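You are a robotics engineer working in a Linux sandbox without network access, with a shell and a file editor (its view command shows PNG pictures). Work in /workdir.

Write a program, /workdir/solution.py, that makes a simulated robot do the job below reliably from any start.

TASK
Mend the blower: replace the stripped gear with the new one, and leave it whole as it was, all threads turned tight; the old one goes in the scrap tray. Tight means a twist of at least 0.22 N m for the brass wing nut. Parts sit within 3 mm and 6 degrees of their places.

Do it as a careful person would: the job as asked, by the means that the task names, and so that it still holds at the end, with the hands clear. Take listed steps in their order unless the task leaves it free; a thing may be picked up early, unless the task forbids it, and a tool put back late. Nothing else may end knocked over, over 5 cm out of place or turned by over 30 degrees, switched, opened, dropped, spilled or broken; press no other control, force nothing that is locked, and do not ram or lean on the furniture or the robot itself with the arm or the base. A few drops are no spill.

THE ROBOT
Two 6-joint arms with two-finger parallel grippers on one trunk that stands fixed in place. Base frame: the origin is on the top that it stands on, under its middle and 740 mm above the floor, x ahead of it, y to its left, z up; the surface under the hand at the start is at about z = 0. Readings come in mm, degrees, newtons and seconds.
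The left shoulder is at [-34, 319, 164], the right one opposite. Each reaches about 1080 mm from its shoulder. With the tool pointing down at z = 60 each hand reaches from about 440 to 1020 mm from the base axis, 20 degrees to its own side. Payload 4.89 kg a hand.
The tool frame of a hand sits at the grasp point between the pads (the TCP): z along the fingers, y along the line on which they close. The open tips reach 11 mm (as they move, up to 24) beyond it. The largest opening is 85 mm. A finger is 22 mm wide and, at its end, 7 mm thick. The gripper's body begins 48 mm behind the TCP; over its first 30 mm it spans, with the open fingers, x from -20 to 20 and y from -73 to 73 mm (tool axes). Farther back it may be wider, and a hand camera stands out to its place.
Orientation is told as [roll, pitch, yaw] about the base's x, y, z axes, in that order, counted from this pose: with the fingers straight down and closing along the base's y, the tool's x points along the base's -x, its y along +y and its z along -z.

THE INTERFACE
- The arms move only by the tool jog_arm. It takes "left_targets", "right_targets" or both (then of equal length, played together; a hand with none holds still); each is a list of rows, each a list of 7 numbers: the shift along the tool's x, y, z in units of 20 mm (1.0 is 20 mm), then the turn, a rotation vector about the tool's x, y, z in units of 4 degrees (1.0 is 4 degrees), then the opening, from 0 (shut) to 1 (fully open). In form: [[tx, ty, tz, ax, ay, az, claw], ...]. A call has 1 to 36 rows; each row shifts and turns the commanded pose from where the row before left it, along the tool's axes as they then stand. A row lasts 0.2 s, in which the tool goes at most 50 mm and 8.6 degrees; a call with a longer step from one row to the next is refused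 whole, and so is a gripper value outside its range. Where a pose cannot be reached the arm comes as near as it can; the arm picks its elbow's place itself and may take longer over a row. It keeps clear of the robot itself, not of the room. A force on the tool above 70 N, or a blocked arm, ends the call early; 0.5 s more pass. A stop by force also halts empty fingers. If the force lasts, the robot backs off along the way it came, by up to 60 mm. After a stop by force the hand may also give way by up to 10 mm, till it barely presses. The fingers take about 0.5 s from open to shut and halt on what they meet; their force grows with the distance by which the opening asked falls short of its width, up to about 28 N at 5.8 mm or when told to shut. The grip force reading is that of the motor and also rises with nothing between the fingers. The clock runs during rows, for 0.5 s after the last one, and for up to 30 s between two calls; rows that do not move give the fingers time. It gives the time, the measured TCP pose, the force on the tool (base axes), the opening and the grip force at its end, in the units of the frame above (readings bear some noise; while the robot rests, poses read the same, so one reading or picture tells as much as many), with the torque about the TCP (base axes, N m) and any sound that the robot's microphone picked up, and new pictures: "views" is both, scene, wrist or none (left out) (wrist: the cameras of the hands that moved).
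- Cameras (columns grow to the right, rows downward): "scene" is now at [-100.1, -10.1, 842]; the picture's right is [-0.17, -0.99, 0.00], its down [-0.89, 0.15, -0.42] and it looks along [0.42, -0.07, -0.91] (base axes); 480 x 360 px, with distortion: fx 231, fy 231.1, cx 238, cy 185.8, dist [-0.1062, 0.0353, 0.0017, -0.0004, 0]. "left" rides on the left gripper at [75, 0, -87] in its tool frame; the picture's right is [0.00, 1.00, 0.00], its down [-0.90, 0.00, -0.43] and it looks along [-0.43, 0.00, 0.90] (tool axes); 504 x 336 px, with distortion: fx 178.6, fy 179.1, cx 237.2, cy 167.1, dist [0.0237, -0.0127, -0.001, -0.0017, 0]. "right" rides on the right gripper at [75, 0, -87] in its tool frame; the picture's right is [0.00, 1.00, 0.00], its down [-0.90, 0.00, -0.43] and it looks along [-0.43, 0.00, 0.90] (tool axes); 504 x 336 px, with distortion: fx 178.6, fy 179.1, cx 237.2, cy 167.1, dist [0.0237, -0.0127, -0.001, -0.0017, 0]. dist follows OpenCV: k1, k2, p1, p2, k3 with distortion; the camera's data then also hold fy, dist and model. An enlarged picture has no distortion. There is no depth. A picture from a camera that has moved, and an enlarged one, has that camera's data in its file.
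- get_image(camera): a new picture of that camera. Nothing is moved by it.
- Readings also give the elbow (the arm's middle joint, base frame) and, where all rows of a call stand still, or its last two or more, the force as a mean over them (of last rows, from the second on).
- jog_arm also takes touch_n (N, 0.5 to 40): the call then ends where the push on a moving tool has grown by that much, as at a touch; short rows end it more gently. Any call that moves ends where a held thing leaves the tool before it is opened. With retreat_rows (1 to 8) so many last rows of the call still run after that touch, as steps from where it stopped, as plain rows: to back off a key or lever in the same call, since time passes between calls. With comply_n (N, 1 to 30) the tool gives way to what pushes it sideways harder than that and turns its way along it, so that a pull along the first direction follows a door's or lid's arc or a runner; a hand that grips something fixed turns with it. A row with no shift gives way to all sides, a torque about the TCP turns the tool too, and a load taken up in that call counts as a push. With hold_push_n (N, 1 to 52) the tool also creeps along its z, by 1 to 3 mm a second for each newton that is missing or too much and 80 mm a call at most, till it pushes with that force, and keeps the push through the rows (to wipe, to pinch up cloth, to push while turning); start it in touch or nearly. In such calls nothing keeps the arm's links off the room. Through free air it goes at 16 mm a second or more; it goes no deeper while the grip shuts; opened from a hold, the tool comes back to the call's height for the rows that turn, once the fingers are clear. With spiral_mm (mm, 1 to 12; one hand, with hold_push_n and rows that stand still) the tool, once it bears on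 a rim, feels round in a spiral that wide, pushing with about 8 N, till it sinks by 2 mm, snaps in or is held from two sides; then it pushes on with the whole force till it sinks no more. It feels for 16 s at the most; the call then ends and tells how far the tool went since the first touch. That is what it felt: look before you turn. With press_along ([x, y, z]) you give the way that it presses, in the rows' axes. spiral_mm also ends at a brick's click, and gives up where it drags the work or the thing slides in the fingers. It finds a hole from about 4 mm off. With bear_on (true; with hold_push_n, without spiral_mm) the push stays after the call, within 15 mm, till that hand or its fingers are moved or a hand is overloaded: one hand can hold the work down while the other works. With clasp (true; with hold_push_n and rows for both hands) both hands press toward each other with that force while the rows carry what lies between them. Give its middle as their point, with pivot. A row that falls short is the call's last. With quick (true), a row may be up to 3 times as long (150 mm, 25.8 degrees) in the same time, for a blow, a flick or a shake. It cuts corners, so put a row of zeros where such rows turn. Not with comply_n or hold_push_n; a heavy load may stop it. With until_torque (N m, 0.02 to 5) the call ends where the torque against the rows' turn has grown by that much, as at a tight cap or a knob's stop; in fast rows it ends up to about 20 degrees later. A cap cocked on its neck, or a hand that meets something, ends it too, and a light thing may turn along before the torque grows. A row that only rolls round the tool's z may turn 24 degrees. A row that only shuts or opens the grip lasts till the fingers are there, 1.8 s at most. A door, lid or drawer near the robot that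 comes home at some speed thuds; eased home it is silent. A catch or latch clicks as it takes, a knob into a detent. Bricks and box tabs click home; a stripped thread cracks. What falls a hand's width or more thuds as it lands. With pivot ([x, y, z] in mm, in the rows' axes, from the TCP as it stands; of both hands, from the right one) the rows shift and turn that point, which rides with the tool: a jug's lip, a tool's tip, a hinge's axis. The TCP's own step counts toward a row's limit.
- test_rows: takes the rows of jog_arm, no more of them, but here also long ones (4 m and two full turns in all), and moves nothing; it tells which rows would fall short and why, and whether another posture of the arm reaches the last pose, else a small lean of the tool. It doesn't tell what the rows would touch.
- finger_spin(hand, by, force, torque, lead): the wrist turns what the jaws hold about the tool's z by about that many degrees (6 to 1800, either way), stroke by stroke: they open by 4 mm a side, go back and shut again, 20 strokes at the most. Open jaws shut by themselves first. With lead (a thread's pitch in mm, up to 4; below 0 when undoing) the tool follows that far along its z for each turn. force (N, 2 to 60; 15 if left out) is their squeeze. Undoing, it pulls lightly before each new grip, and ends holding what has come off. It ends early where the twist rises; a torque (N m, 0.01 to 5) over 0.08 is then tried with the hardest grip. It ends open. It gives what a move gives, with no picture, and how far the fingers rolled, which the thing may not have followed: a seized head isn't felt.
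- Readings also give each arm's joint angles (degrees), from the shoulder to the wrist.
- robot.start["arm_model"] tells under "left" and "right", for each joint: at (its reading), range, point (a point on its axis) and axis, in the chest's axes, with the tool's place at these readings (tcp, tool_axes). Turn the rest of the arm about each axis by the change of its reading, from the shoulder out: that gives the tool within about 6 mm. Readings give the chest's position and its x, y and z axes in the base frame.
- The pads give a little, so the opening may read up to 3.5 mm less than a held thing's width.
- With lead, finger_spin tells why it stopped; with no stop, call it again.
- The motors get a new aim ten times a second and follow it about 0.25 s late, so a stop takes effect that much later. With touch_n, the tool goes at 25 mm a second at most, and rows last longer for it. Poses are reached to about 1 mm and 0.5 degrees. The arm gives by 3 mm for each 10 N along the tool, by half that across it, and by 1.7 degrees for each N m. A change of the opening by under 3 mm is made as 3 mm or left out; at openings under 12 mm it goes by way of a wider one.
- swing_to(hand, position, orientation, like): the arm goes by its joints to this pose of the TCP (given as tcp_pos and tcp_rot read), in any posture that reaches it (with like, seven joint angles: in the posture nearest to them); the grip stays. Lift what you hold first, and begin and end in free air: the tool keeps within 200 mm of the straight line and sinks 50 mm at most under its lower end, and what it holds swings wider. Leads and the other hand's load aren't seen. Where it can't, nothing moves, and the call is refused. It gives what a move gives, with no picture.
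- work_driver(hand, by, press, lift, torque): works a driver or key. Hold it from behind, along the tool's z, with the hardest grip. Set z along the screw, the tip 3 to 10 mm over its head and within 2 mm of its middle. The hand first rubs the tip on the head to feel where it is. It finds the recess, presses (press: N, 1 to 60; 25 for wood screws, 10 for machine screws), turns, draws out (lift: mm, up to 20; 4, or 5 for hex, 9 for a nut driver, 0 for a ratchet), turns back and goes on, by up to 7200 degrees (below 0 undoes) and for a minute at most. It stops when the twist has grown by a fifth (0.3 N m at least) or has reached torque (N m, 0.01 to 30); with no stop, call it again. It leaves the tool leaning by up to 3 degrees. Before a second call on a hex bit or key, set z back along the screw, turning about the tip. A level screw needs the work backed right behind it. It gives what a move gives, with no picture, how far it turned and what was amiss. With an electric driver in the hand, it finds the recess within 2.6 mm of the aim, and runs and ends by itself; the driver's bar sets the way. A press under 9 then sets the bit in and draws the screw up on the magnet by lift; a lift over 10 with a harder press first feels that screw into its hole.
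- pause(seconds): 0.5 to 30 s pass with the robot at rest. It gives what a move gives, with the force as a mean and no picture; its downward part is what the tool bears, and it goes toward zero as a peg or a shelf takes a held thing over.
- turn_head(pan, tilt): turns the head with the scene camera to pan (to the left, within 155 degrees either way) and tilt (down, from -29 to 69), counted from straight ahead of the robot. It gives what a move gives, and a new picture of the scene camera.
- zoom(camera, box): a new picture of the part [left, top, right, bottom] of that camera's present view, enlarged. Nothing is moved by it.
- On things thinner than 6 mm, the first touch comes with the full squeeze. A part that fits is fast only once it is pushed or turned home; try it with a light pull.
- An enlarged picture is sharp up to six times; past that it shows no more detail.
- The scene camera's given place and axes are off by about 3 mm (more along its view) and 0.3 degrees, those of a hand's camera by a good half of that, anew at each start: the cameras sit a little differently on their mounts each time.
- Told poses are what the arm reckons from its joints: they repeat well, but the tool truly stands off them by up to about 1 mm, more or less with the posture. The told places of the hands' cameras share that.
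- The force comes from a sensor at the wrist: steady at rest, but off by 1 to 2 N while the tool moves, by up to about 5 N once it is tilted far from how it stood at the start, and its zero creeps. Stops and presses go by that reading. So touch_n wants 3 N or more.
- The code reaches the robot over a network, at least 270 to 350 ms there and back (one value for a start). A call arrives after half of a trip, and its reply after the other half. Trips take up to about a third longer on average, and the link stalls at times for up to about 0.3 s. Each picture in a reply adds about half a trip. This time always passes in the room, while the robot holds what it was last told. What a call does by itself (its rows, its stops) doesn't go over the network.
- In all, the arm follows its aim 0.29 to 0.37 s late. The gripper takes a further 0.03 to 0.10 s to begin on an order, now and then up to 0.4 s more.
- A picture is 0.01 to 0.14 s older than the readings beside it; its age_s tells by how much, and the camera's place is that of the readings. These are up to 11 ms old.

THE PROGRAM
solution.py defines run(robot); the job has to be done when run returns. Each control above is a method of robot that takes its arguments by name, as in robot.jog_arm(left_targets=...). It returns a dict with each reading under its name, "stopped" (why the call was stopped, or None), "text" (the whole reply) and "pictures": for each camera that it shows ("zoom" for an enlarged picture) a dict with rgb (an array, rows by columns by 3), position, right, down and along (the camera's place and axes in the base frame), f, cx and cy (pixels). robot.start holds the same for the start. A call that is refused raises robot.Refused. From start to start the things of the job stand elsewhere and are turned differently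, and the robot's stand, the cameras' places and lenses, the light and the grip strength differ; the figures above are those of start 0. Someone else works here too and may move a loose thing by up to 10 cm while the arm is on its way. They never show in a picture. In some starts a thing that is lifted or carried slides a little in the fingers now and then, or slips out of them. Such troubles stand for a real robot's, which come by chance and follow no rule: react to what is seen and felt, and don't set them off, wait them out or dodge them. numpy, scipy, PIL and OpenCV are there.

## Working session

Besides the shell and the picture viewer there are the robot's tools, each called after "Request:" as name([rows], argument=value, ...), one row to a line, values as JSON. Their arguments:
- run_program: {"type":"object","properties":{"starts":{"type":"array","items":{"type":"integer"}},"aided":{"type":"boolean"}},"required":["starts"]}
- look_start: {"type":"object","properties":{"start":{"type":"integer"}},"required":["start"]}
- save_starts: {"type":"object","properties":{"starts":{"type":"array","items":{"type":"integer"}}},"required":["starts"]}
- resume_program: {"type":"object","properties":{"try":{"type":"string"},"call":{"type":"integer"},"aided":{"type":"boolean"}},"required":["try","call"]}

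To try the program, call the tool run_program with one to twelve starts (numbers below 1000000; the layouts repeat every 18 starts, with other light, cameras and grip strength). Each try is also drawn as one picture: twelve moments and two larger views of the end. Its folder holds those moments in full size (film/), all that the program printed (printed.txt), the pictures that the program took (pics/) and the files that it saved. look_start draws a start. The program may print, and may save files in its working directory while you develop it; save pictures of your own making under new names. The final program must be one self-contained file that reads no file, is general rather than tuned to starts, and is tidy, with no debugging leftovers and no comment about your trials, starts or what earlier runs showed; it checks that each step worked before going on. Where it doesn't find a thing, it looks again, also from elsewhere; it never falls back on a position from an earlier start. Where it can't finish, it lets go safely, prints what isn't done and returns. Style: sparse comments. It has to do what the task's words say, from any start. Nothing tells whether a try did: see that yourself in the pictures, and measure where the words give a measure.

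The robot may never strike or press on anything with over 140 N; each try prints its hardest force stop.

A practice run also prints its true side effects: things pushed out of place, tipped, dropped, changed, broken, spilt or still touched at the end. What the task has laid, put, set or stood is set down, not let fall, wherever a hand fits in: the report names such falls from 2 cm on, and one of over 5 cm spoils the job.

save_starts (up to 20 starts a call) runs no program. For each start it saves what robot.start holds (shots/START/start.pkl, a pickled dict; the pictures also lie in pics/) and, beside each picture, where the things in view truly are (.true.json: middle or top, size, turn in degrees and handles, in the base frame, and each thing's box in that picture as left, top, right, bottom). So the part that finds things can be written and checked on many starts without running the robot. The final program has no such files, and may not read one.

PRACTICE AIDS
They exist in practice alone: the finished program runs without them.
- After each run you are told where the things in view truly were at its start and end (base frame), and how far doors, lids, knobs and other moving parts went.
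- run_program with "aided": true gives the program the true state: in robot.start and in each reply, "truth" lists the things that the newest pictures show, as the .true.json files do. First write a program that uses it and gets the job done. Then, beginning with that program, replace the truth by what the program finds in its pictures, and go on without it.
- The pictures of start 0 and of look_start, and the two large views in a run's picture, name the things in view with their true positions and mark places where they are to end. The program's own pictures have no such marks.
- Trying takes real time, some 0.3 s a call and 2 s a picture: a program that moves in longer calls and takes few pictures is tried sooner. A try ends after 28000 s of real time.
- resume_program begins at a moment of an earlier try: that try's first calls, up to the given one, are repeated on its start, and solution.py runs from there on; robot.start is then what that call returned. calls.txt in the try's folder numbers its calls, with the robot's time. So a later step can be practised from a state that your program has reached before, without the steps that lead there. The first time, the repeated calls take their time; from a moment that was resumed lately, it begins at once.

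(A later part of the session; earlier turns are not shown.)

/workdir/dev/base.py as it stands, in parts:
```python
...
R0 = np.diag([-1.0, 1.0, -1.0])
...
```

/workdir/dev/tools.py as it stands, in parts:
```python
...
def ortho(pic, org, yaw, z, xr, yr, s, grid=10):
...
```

View /tmp/m.png

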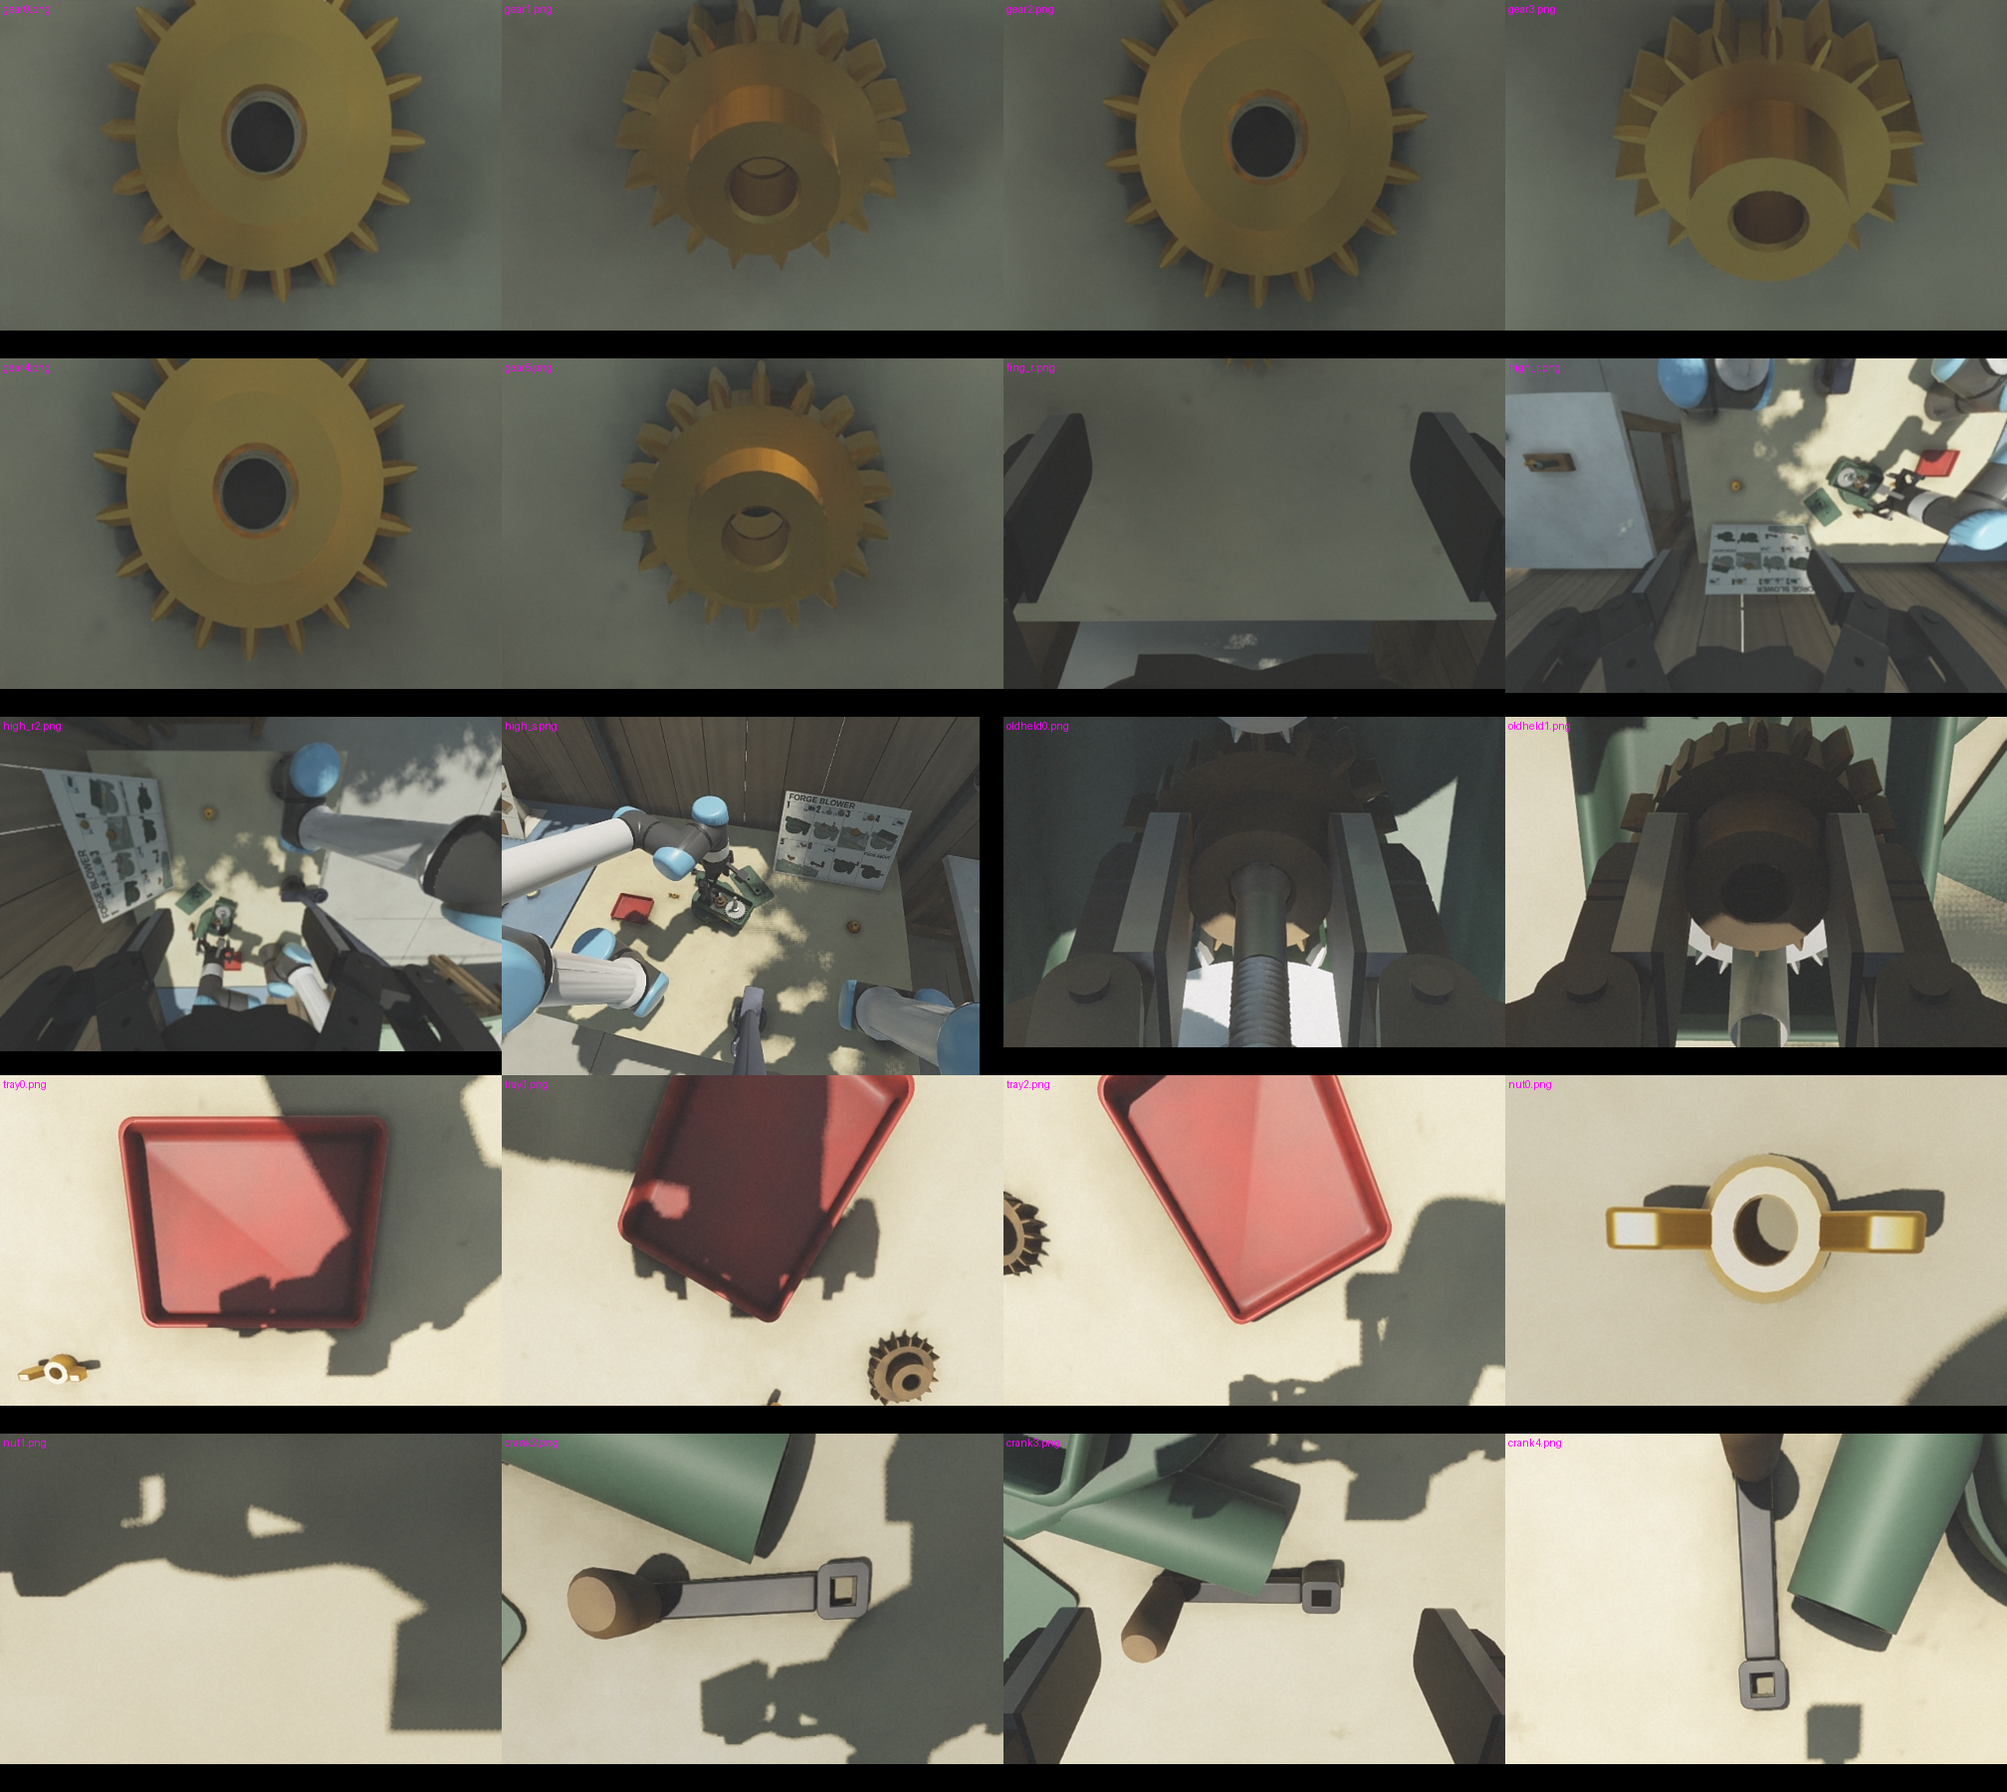

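```bash
cd /workdir; mkdir -p src; cat > src/a_geometry.py <<'EOF'
"""Replace the stripped gear of the forge blower and put the blower together again."""
import itertools
import re

import cv2
import numpy as np
from scipy.spatial import ConvexHull
from scipy.spatial.transform import Rotation

# ---------------------------------------------------------------- frames (mm, degrees)

UP = np.array([0.0, 0.0, 1.0])
FLIP = np.diag([-1.0, 1.0, -1.0, 1.0])


def frame(x=0.0, y=0.0, z=0.0, yaw=0.0, pitch=0.0, roll=0.0):
    T = np.eye(4)
    T[:3, :3] = Rotation.from_euler('xyz', [roll, pitch, yaw], degrees=True).as_matrix()
    T[:3, 3] = x, y, z
    return T


def inv(T):
    out = np.eye(4)
    out[:3, :3] = T[:3, :3].T
    out[:3, 3] = -T[:3, :3].T @ T[:3, 3]
    return out


def apply(T, points):
    return np.asarray(points, float) @ T[:3, :3].T + T[:3, 3]


def nudged(T, step):
    """T shifted (mm) and turned (rotation vector, degrees) in its own axes."""
    D = np.eye(4)
    D[:3, :3] = Rotation.from_rotvec(step[3:], degrees=True).as_matrix()
    D[:3, 3] = step[:3]
    return T @ D


def step_between(A, B):
    D = inv(A) @ B
    return np.r_[D[:3, 3], Rotation.from_matrix(D[:3, :3]).as_rotvec(degrees=True)]


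def raised(T, dz):
    return frame(z=dz) @ T


def yaw_of(T):
    return float(np.degrees(np.arctan2(T[1, 0], T[0, 0])))


def tilt_of(T):
    return float(np.degrees(np.arccos(np.clip(T[2, 2], -1, 1))))


def wrap(angle, period=360.0):
    return (angle + period / 2) % period - period / 2


def norm(v):
    return float(np.linalg.norm(v))


def unit(v):
    return v / np.maximum(np.linalg.norm(v, axis=-1, keepdims=True), 1e-9)
EOF
cat > src/b_shapes.py <<'EOF'


# ---------------------------------------------------------------- shapes

def ring(r, z, x=0.0, y=0.0, n=24):
    a = np.arange(n) * 2 * np.pi / n
    return np.c_[x + r * np.cos(a), y + r * np.sin(a), np.full(n, float(z))]


def outline(x0, x1, y0, y1, z, r=0.0):
    """A rectangle with rounded corners."""
    points = []
    for k, (x, y) in enumerate([(x1 - r, y1 - r), (x0 + r, y1 - r), (x0 + r, y0 + r), (x1 - r, y0 + r)]):
        for a in np.radians(90 * k + (np.linspace(0, 90, 5) if r else np.zeros(1))):
            points.append([x + r * np.cos(a), y + r * np.sin(a), z])
    return np.array(points)


class Shape:
    """Convex solids and drawn lines, with the edges that a camera can see of them."""

    def __init__(self):
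        self.edges = np.zeros((0, 13))
        self.solids = []
        self.corners = np.zeros((0, 3))

    def _edges(self, a, b, n1, n2, crease):
        rows = np.c_[a, b, np.broadcast_to(n1, a.shape), np.broadcast_to(n2, a.shape), np.broadcast_to(crease, len(a))]
        self.edges = np.vstack([self.edges, rows])

    def solid(self, low, high, foot=True, top=True, sides=True):
        low, high = np.array(low, float), np.array(high, float)
        middle = (low.mean(0) + high.mean(0)) / 2
        low2, high2 = np.roll(low, -1, 0), np.roll(high, -1, 0)
        walls = unit(np.cross(low2 - low + high2 - high, high - low))
        walls *= np.sign(np.sum(walls * (low - middle), 1))[:, None]
        planes = [np.c_[walls, np.sum(walls * low, 1)]]
        for rim, rim2, drawn in ((low, low2, foot), (high, high2, top)):
            cap = unit(np.cross(rim, rim2).sum(0))
            cap *= np.sign(cap @ (rim[0] - middle))
            planes.append([[*cap, cap @ rim[0]]])
            self._edges(rim, rim2, walls, cap, drawn) if drawn is not None else None
        if sides:
            before = np.roll(walls, 1, 0)
            self._edges(low, high, walls, before, np.sum(walls * before, 1) < 0.8)
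        self.solids.append(np.vstack(planes))
        self.corners = np.vstack([self.corners, low, high])
        return self

    def box(self, x0, x1, y0, y1, z0, z1, r=0.0, **drawn):
        return self.solid(outline(x0, x1, y0, y1, z0, r), outline(x0, x1, y0, y1, z1, r), **drawn)

    def round(self, r0, z0, r1, z1, x=0.0, y=0.0, **drawn):
        return self.solid(ring(r0, z0, x, y), ring(r1, z1, x, y), **drawn)

    def line(self, points, normal=UP, closed=True):
        points = np.array(points, float)
        ends = np.roll(points, -1, 0)
        n = len(points) - (not closed)
        self._edges(points[:n], ends[:n], np.array(normal, float), np.array(normal, float), True)
        return self

    def add(self, other, T=np.eye(4), drawn=True):
        R = T[:3, :3]
        if drawn:
            e = other.edges
            self._edges(apply(T, e[:, :3]), apply(T, e[:, 3:6]), e[:, 6:9] @ R.T, e[:, 9:12] @ R.T, e[:, 12])
        for planes in other.solids:
            normals = planes[:, :3] @ R.T
            self.solids.append(np.c_[normals, planes[:, 3] + normals @ T[:3, 3]])
        self.corners = np.vstack([self.corners, apply(T, other.corners)])
        return self

    def hides(self, points, eye, grown=-0.25):
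        hidden = np.zeros(len(points), bool)
        rays = eye - points
        for planes in self.solids:
            depth = planes[:, 3] + grown - points @ planes[:, :3].T
            slope = rays @ planes[:, :3].T
            t = depth / np.where(np.abs(slope) < 1e-9, 1e-9, slope)
            enter = np.where(slope <= -1e-9, t, 0).max(1)
            leave = np.where(slope > -1e-9, t, 1).min(1)
            hidden |= np.maximum(enter, 0) < np.minimum(leave, 1)
        return hidden

    def seen_from(self, eye, count):
        """About so many points on the edges that are in sight, and their directions."""
        e = self.edges
        to_eye = unit(eye - (e[:, :3] + e[:, 3:6]) / 2)
        f1, f2 = np.sum(e[:, 6:9] * to_eye, 1), np.sum(e[:, 9:12] * to_eye, 1)
        keep = (f1 * f2 < 0) | ((e[:, 12] > 0) & (np.maximum(f1, f2) > 0.05))
        a, d = e[keep, :3], e[keep, 3:6] - e[keep, :3]
        length = np.linalg.norm(np.cross(d, to_eye[keep]), axis=1)
        run = np.r_[0, np.cumsum(length)]
        at = (np.arange(count) + 0.5) / count * run[-1]
        k = np.clip(np.searchsorted(run, at) - 1, 0, len(a) - 1)
        points = a[k] + d[k] * ((at - run[k]) / length[k])[:, None]
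        shown = ~self.hides(points, eye)
        return points[shown], unit(d[k])[shown]
EOF
cat > dev/shapefit.py <<'EOF'
import sys, pickle
for f in ('a_geometry','b_shapes'): exec(open(f'/workdir/src/{f}.py').read())
def load(f): return pickle.load(open(f,'rb'))
def camT(pic):
    T=np.eye(4); T[:3,:3]=Rotation.from_matrix(np.c_[pic['right'],pic['down'],pic['along']]).as_matrix(); T[:3,3]=pic['position']; return T
def proj(pic,C,P):
    q=apply(inv(C),P); x,y=q[:,0]/q[:,2],q[:,1]/q[:,2]
    if 'dist' in pic:
        k1,k2,p1,p2,k3=pic['dist']; r2=x*x+y*y; f=1+k1*r2+k2*r2*r2
        x,y=x*f+2*p1*x*y+p2*(r2+2*x*x), y*f+p1*(r2+2*y*y)+2*p2*x*y
    return np.c_[pic['f']*x+pic['cx'], pic.get('fy',pic['f'])*y+pic['cy']]
def feat(pic):
    if 'feat' not in pic:
        L=np.log(pic['rgb'].astype(np.float32)+15)
        pic['feat']=cv2.GaussianBlur(np.dstack([L.mean(2),1.5*(L[...,0]-L[...,1]),1.2*(L[...,2]-L[...,1])]),(0,0),0.9)
    return pic['feat']
def peaks(pic,uv,n,rng):
    F=feat(pic); t=np.c_[-n[:,1],n[:,0]]; k=np.arange(-rng-2,rng+3)
    prof=0
    for s in (-2,0,2):
        xy=(uv[:,None]+n[:,None]*k[None,:,None]+t[:,None]*s).astype(np.float32)
        prof=prof+cv2.remap(F,xy[...,0],xy[...,1],cv2.INTER_LINEAR,borderMode=cv2.BORDER_REPLICATE)/3
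    g=np.linalg.norm(prof[:,2:]-prof[:,:-2],axis=2)/2
    a,b,c=g[:,:-2],g[:,1:-1],g[:,2:]
    ispk=(b>a)&(b>=c)
    off=k[2:-2]+0.5*(a-c)/np.minimum(a-2*b+c,-1e-9)*ispk
    return off, ispk*b*b/(b*b+0.015**2)*np.minimum(1,(b/0.06)**0.3)
def draw(pic,C,shape,T,up=2,pts=True):
    im=cv2.resize((255*(pic['rgb']/max(np.percentile(pic['rgb'],99.5),1)).clip(0,1)**0.65).astype(np.uint8)[...,::-1],None,fx=up,fy=up,interpolation=cv2.INTER_CUBIC)
    P,_=shape.seen_from(apply(inv(T),C[:3,3]),900)
    for u,v in (proj(pic,C,apply(T,P))+0.5)*up-0.5:
        if abs(u)<1e4 and abs(v)<1e4: cv2.circle(im,(int(round(u)),int(round(v))),1 if up>1 else 0,(255,0,255),-1)
    return im
def sheet(ims,cols,out='/tmp/m.png'):
    h=max(i.shape[0] for i in ims); w=max(i.shape[1] for i in ims)
    W=np.zeros((h*((len(ims)+cols-1)//cols),w*cols,3),np.uint8)
    for k,i in enumerate(ims): W[h*(k//cols):h*(k//cols)+i.shape[0],w*(k%cols):w*(k%cols)+i.shape[1]]=i
    cv2.imwrite(out,W)
def seg_samples(shape,eye,count):
    P,D=shape.seen_from(eye,count); e=shape.edges; d=e[:,3:6]-e[:,:3]; L2=np.maximum((d*d).sum(1),1e-9)
    t=np.clip(np.einsum('nmk,mk->nm',P[:,None]-e[None,:,:3],d)/L2,0,1)
    dist=np.linalg.norm(e[None,:,:3]+t[...,None]*d-P[:,None],axis=2); k=dist.argmin(1)
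    return k,t[np.arange(len(k)),k],D
def fit(obs,x,sig,sigmas=(12,8,6,4,3,2,1.5,1.2,1.2),verbose=True):
    """obs: list of (pic, camkey, fn(x)->(shape,T)); x dict of params; sig dict of the free ones."""
    keys=list(sig); x0=dict(x); x=dict(x)
    cam=lambda x,pic,c: nudged(camT(pic),np.array([x.get(f'{c}{i}',0) for i in range(6)]))
    for s in sigmas:
        S=[]
        for pic,c,fn in obs:
            sh,T=fn(x); C=cam(x,pic,c); k,t,D=seg_samples(sh,apply(inv(T),C[:3,3]),500)
            at=lambda sh,k=k,t=t: sh.edges[k,:3]+t[:,None]*(sh.edges[k,3:6]-sh.edges[k,:3])
            uv=proj(pic,C,apply(T,at(sh))); tg=unit(proj(pic,C,apply(T,at(sh)+0.1*D))-uv); n=np.c_[tg[:,1],-tg[:,0]]
            H,W=pic['rgb'].shape[:2]; ok=(uv[:,0]>4)&(uv[:,0]<W-5)&(uv[:,1]>4)&(uv[:,1]<H-5)
            off,st=peaks(pic,uv,n,int(3*s)+1); S.append((at,uv,n,off,st*ok[:,None]))
        J=np.zeros((sum(len(q[1]) for q in S),len(keys)))
        for j,key in enumerate(keys):
            y=dict(x); y[key]=y.get(key,0)+0.01; cache={}; col=[]
            for (pic,c,fn),(at,uv,n,_,_) in zip(obs,S):
                if fn not in cache: cache[fn]=fn(y)
                sh,T=cache[fn]; col.append(((proj(pic,cam(y,pic,c),apply(T,at(sh)))-uv)*n).sum(1)/0.01)
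            J[:,j]=np.concatenate(col)
        off=np.vstack([q[3] for q in S]); st=np.vstack([q[4] for q in S]); d=np.zeros(len(keys))
        Pr=np.diag([1/sig[k]**2 for k in keys]); cur=np.array([x.get(k,0)-x0.get(k,0) for k in keys])
        for it in range(6):
            p=st*np.exp(-0.5*((off-(J@d)[:,None])/s)**2); tot=p.sum(1); w=tot/(tot+0.15)*np.minimum(p.max(1)+0.2,1); m=(p*off).sum(1)/np.maximum(tot,1e-9)
            A=(J.T*w)@J/(4*s*s)+Pr; d=np.linalg.solve(A,(J.T*w)@m/(4*s*s)-Pr@cur)
        for j,k in enumerate(keys): x[k]=x.get(k,0)+d[j]
    if verbose:
        sd=np.sqrt(np.diag(np.linalg.inv(A)))
        print('rms',np.sqrt((w*(m-J@d)**2).sum()/w.sum()),'inl',w.mean()); print(', '.join(f'{k}={x[k]:.2f}±{e:.2f}' for k,e in zip(keys,sd)))
    return x,cam
def show(obs,x,cols=3,up=1,out='/tmp/m.png'):
    cam=lambda x,pic,c: nudged(camT(pic),np.array([x.get(f'{c}{i}',0) for i in range(6)]))
    sheet([draw(pic,cam(x,pic,c),*fn(x),up=up) for pic,c,fn in obs],cols,out)
def camsig(c,t=4,r=0.3): return {f'{c}{i}':(t if i<3 else r) for i in range(6)}
EOF
cat > dev/fit_gear.py <<'EOF'
from shapefit import *
def gear(x):
    s=Shape().round(x['rd'],x['z0'],x['rd'],x['zd'],foot=False,sides=False).round(x['rh'],x['zd'],x['rh'],x['zh']).line(ring(x['rc'],x['zh']))
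    pr=np.array([[x['rd']-.3,-x['w0']],[x['rt']-2.2,-x['w1']],[x['rt'],-x['w2']],[x['rt'],x['w2']],[x['rt']-2.2,x['w1']],[x['rd']-.3,x['w0']]])
    hi=np.c_[pr,[x['zd'],x['zd'],x['zd'],x['zd'],x['zd'],x['zd']]]
    t=Shape().solid(np.c_[pr,np.full(6,x['z0'])],hi,foot=False)
    for k in range(18): s.add(t,frame(yaw=20*k))
    return s,frame(x['x'],x['y'],0,x['yaw'])
obs=[(load(f'/workdir/runs/008_start8/gear{k}.pkl'),'R',gear) for k in range(6)]
x=dict(rd=19,z0=0,zd=12,rh=12.5,zh=25,rc=5.8,w0=1.3,w1=1,w2=.4,rt=24.3,x=360,y=-306,yaw=-92,R0=3,R1=-4,R2=2)
for sg in (1,-1):
  y=dict(x,R0=3*sg,R1=4*sg,R2=-2*sg)
  show(obs,y,out=f'/tmp/m{sg}.png')
sheet([cv2.imread('/tmp/m1.png'),cv2.imread('/tmp/m-1.png')],1)
EOF
cd dev; python3 fit_gear.py
```

```text
(no output)
```

View /tmp/m.png

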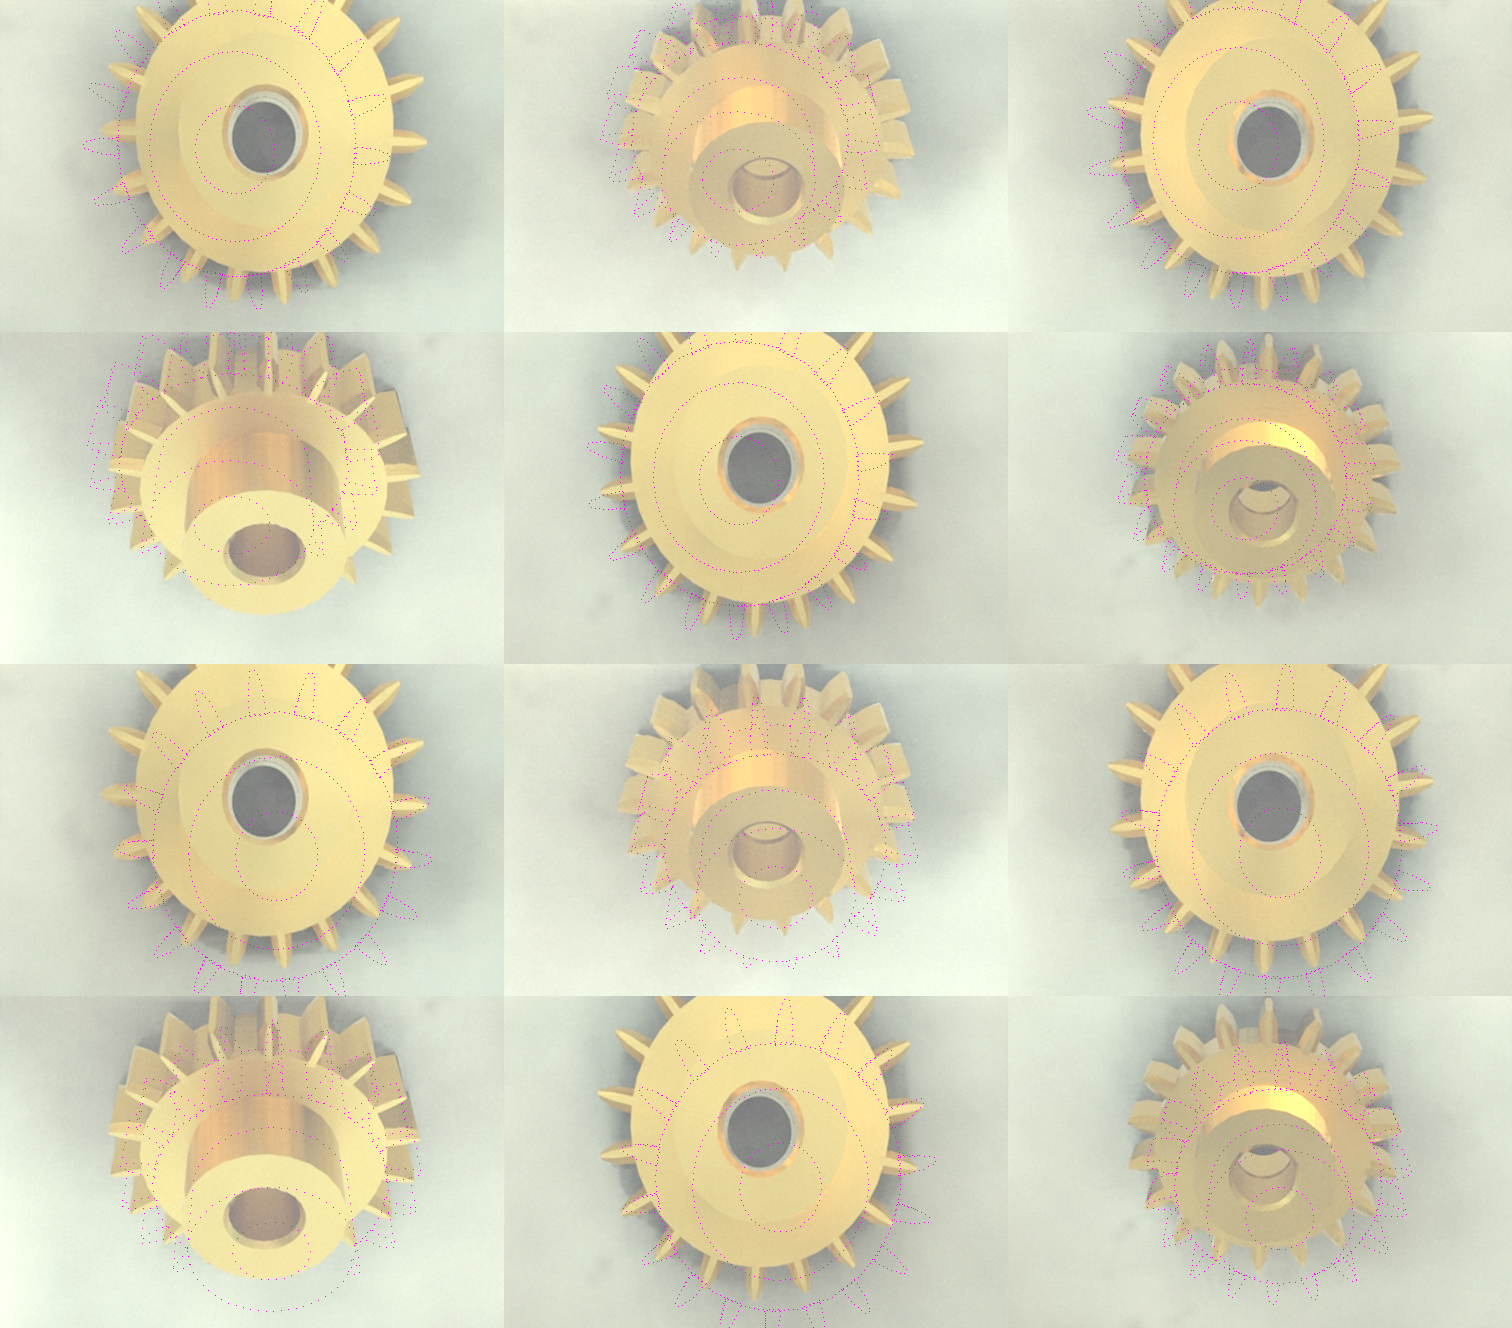

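```bash
cd /workdir/dev; cat > teeth.py <<'EOF'
from shapefit import *
def harm(pic,C,c,z,r,yaw=0):
    a=np.radians(np.arange(720)/2); P=np.c_[c[0]+r*np.cos(a),c[1]+r*np.sin(a),np.full(720,z)]
    uv=proj(pic,C,P).astype(np.float32); v=cv2.remap(feat(pic),uv[None,:,0],uv[None,:,1],1)[0]
    F=np.fft.rfft(v-v.mean(0),axis=0); m=np.linalg.norm(np.abs(F),axis=1); k=8+np.argsort(-m[8:40])[:3]; print(k,m[k].round(1))
p=load('/workdir/runs/008_start8/gear4.pkl'); harm(p,nudged(camT(p),np.array([-2,5,1,0,0,0])),(360,-306),11,22)
p=load('/workdir/runs/006_start8/v1_a.pkl'); C=camT(p)
harm(p,C,(337,158),65,22); harm(p,C,(317.3,104),65,34.5); harm(p,C,(350,193),65,14)
import tools
ims=[tools.ortho(load(f'/workdir/runs/{n}.pkl'),(337,158),-110,z,(-75,115),(-55,55),5) for n,z in [('006_start8/v1_a',65),('006_start8/v2_a',65),('008_start8/open0',65),('008_start8/open1',65),('006_start8/v1_a',86),('008_start8/open1',86)]]
sheet(ims,2)
EOF
python3 teeth.py
```

```text
[ 8 12 17] [122.2  81.7  72.5]
[19 18 20] [21.5 19.4 18.2]
[28 29 27] [44.6 31.7 21. ]
[11 13 21] [46.4 26.7 18.4]
```

View /tmp/m.png

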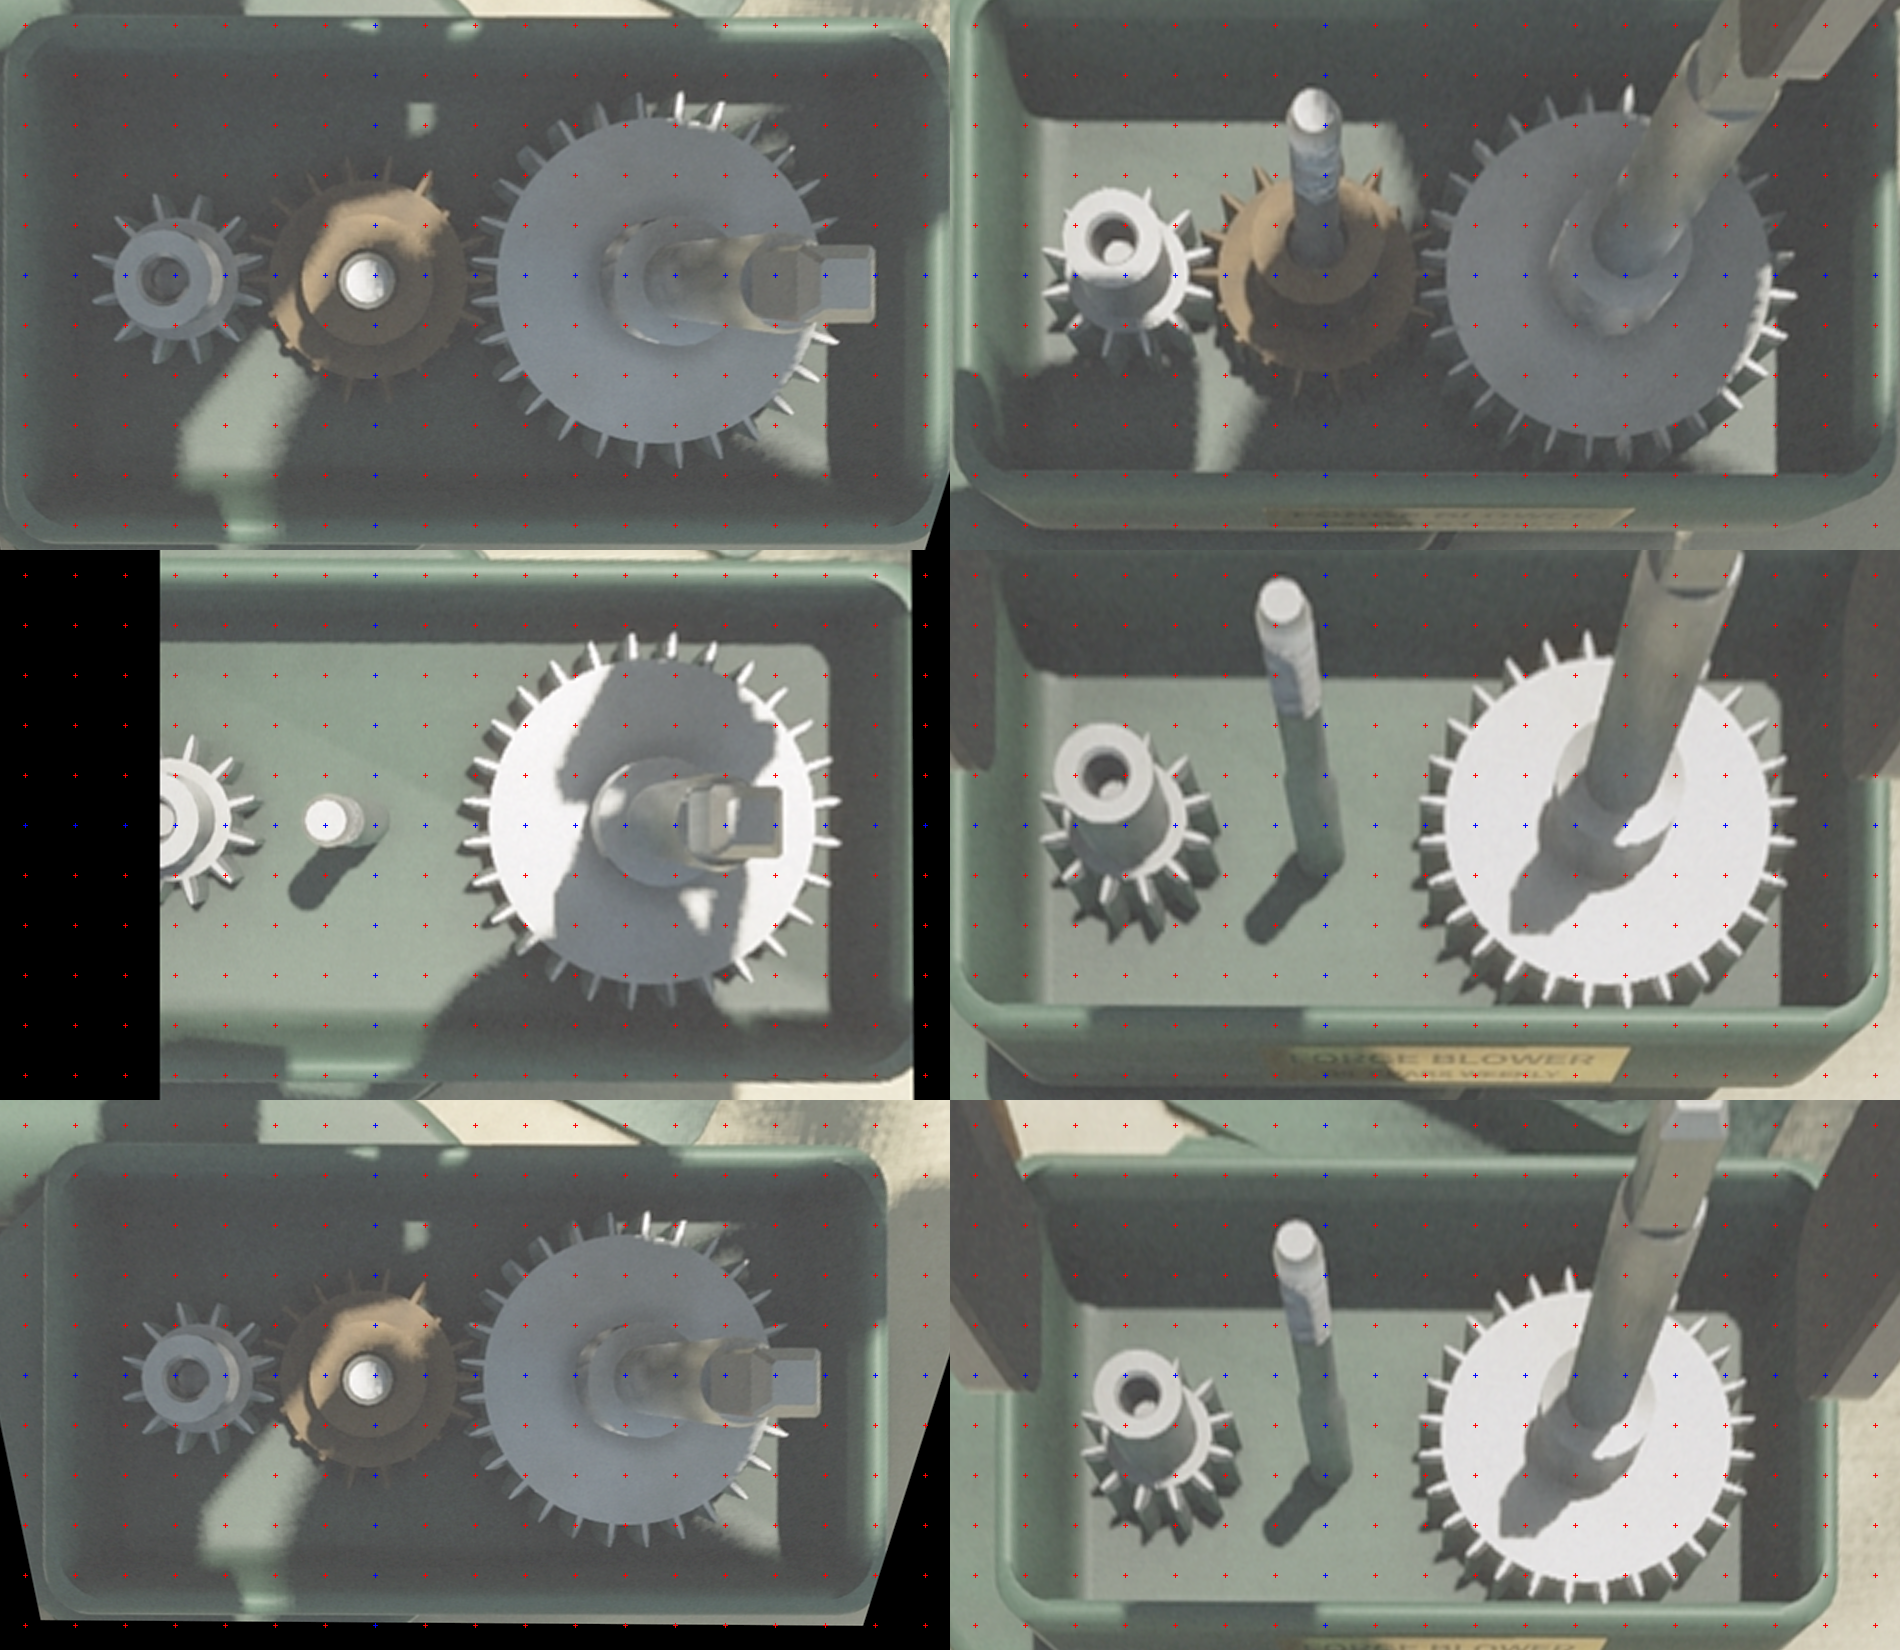

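```bash
cd /workdir/dev; cat > fit_gear.py <<'EOF'
from shapefit import *
def toothed(n,rd,rt,z0,zd,w0,w1,w2,ch):
    s=Shape().round(rd,z0,rd,zd,foot=False,sides=False)
    pr=np.array([[rd-.3,-w0],[rt-2.2,-w1],[rt,-w2],[rt,w2],[rt-2.2,w1],[rd-.3,w0]])
    t=Shape().solid(np.c_[pr,np.full(6,z0)],np.c_[pr,np.full(6,zd-ch)],foot=False)
    for k in range(n): s.add(t,frame(yaw=360/n*k))
    return s
def gear(x):
    s=toothed(18,x['rd'],x['rt'],x['z0'],x['zd'],x['w0'],x['w1'],x['w2'],x['ch']).round(x['rh'],x['zd'],x['rh'],x['zh']).line(ring(x['rc'],x['zh']))
    return s,frame(x['x'],x['y'],0,x['yaw'])
if __name__=='__main__':
    obs=[(load(f'/workdir/runs/008_start8/gear{k}.pkl'),'R',gear) for k in range(6)]
    x=dict(rd=20,z0=1,zd=12,rh=12.5,zh=25,rc=6,w0=1.3,w1=1,w2=.4,rt=24.7,ch=1.5,x=360,y=-306,yaw=-92,R0=-2,R1=5,R2=1)
    x,_=fit(obs,x,dict(x=1,y=1,yaw=1,**camsig('R')),sigmas=(10,8,6,4,3))
    x,_=fit(obs,x,dict(x=1,y=1,yaw=1,**camsig('R'),rd=1,zd=2,rh=1,rc=1,w0=.5,w1=.5,w2=.3,rt=1,ch=1,z0=1),sigmas=(4,3,3,2,2,1.5,1.5))
    show(obs,x,cols=2,up=2)
EOF
time python3 fit_gear.py
```

```text
rms 1.3841013960184094 inl 0.6033496344800078
x=359.24±0.04, y=-305.49±0.04, yaw=-92.12±0.11, R0=-1.10±0.44, R1=2.49±0.48, R2=4.34±0.15, R3=0.06±0.18, R4=0.02±0.17, R5=0.11±0.06
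rms 0.6074373202404685 inl 0.6367641466166328
x=359.28±0.02, y=-305.50±0.02, yaw=-92.13±0.06, R0=-1.18±0.25, R1=2.61±0.28, R2=4.81±0.12, R3=0.12±0.10, R4=0.05±0.10, R5=0.14±0.03, rd=19.65±0.03, zd=12.00±0.16, rh=12.03±0.03, rc=5.14±0.05, w0=1.72±0.05, w1=1.47±0.04, w2=0.47±0.06, rt=24.73±0.05, ch=1.44±0.15, z0=0.98±0.22
real	0m2.632s
user	0m2.612s
sys	0m0.211s
```

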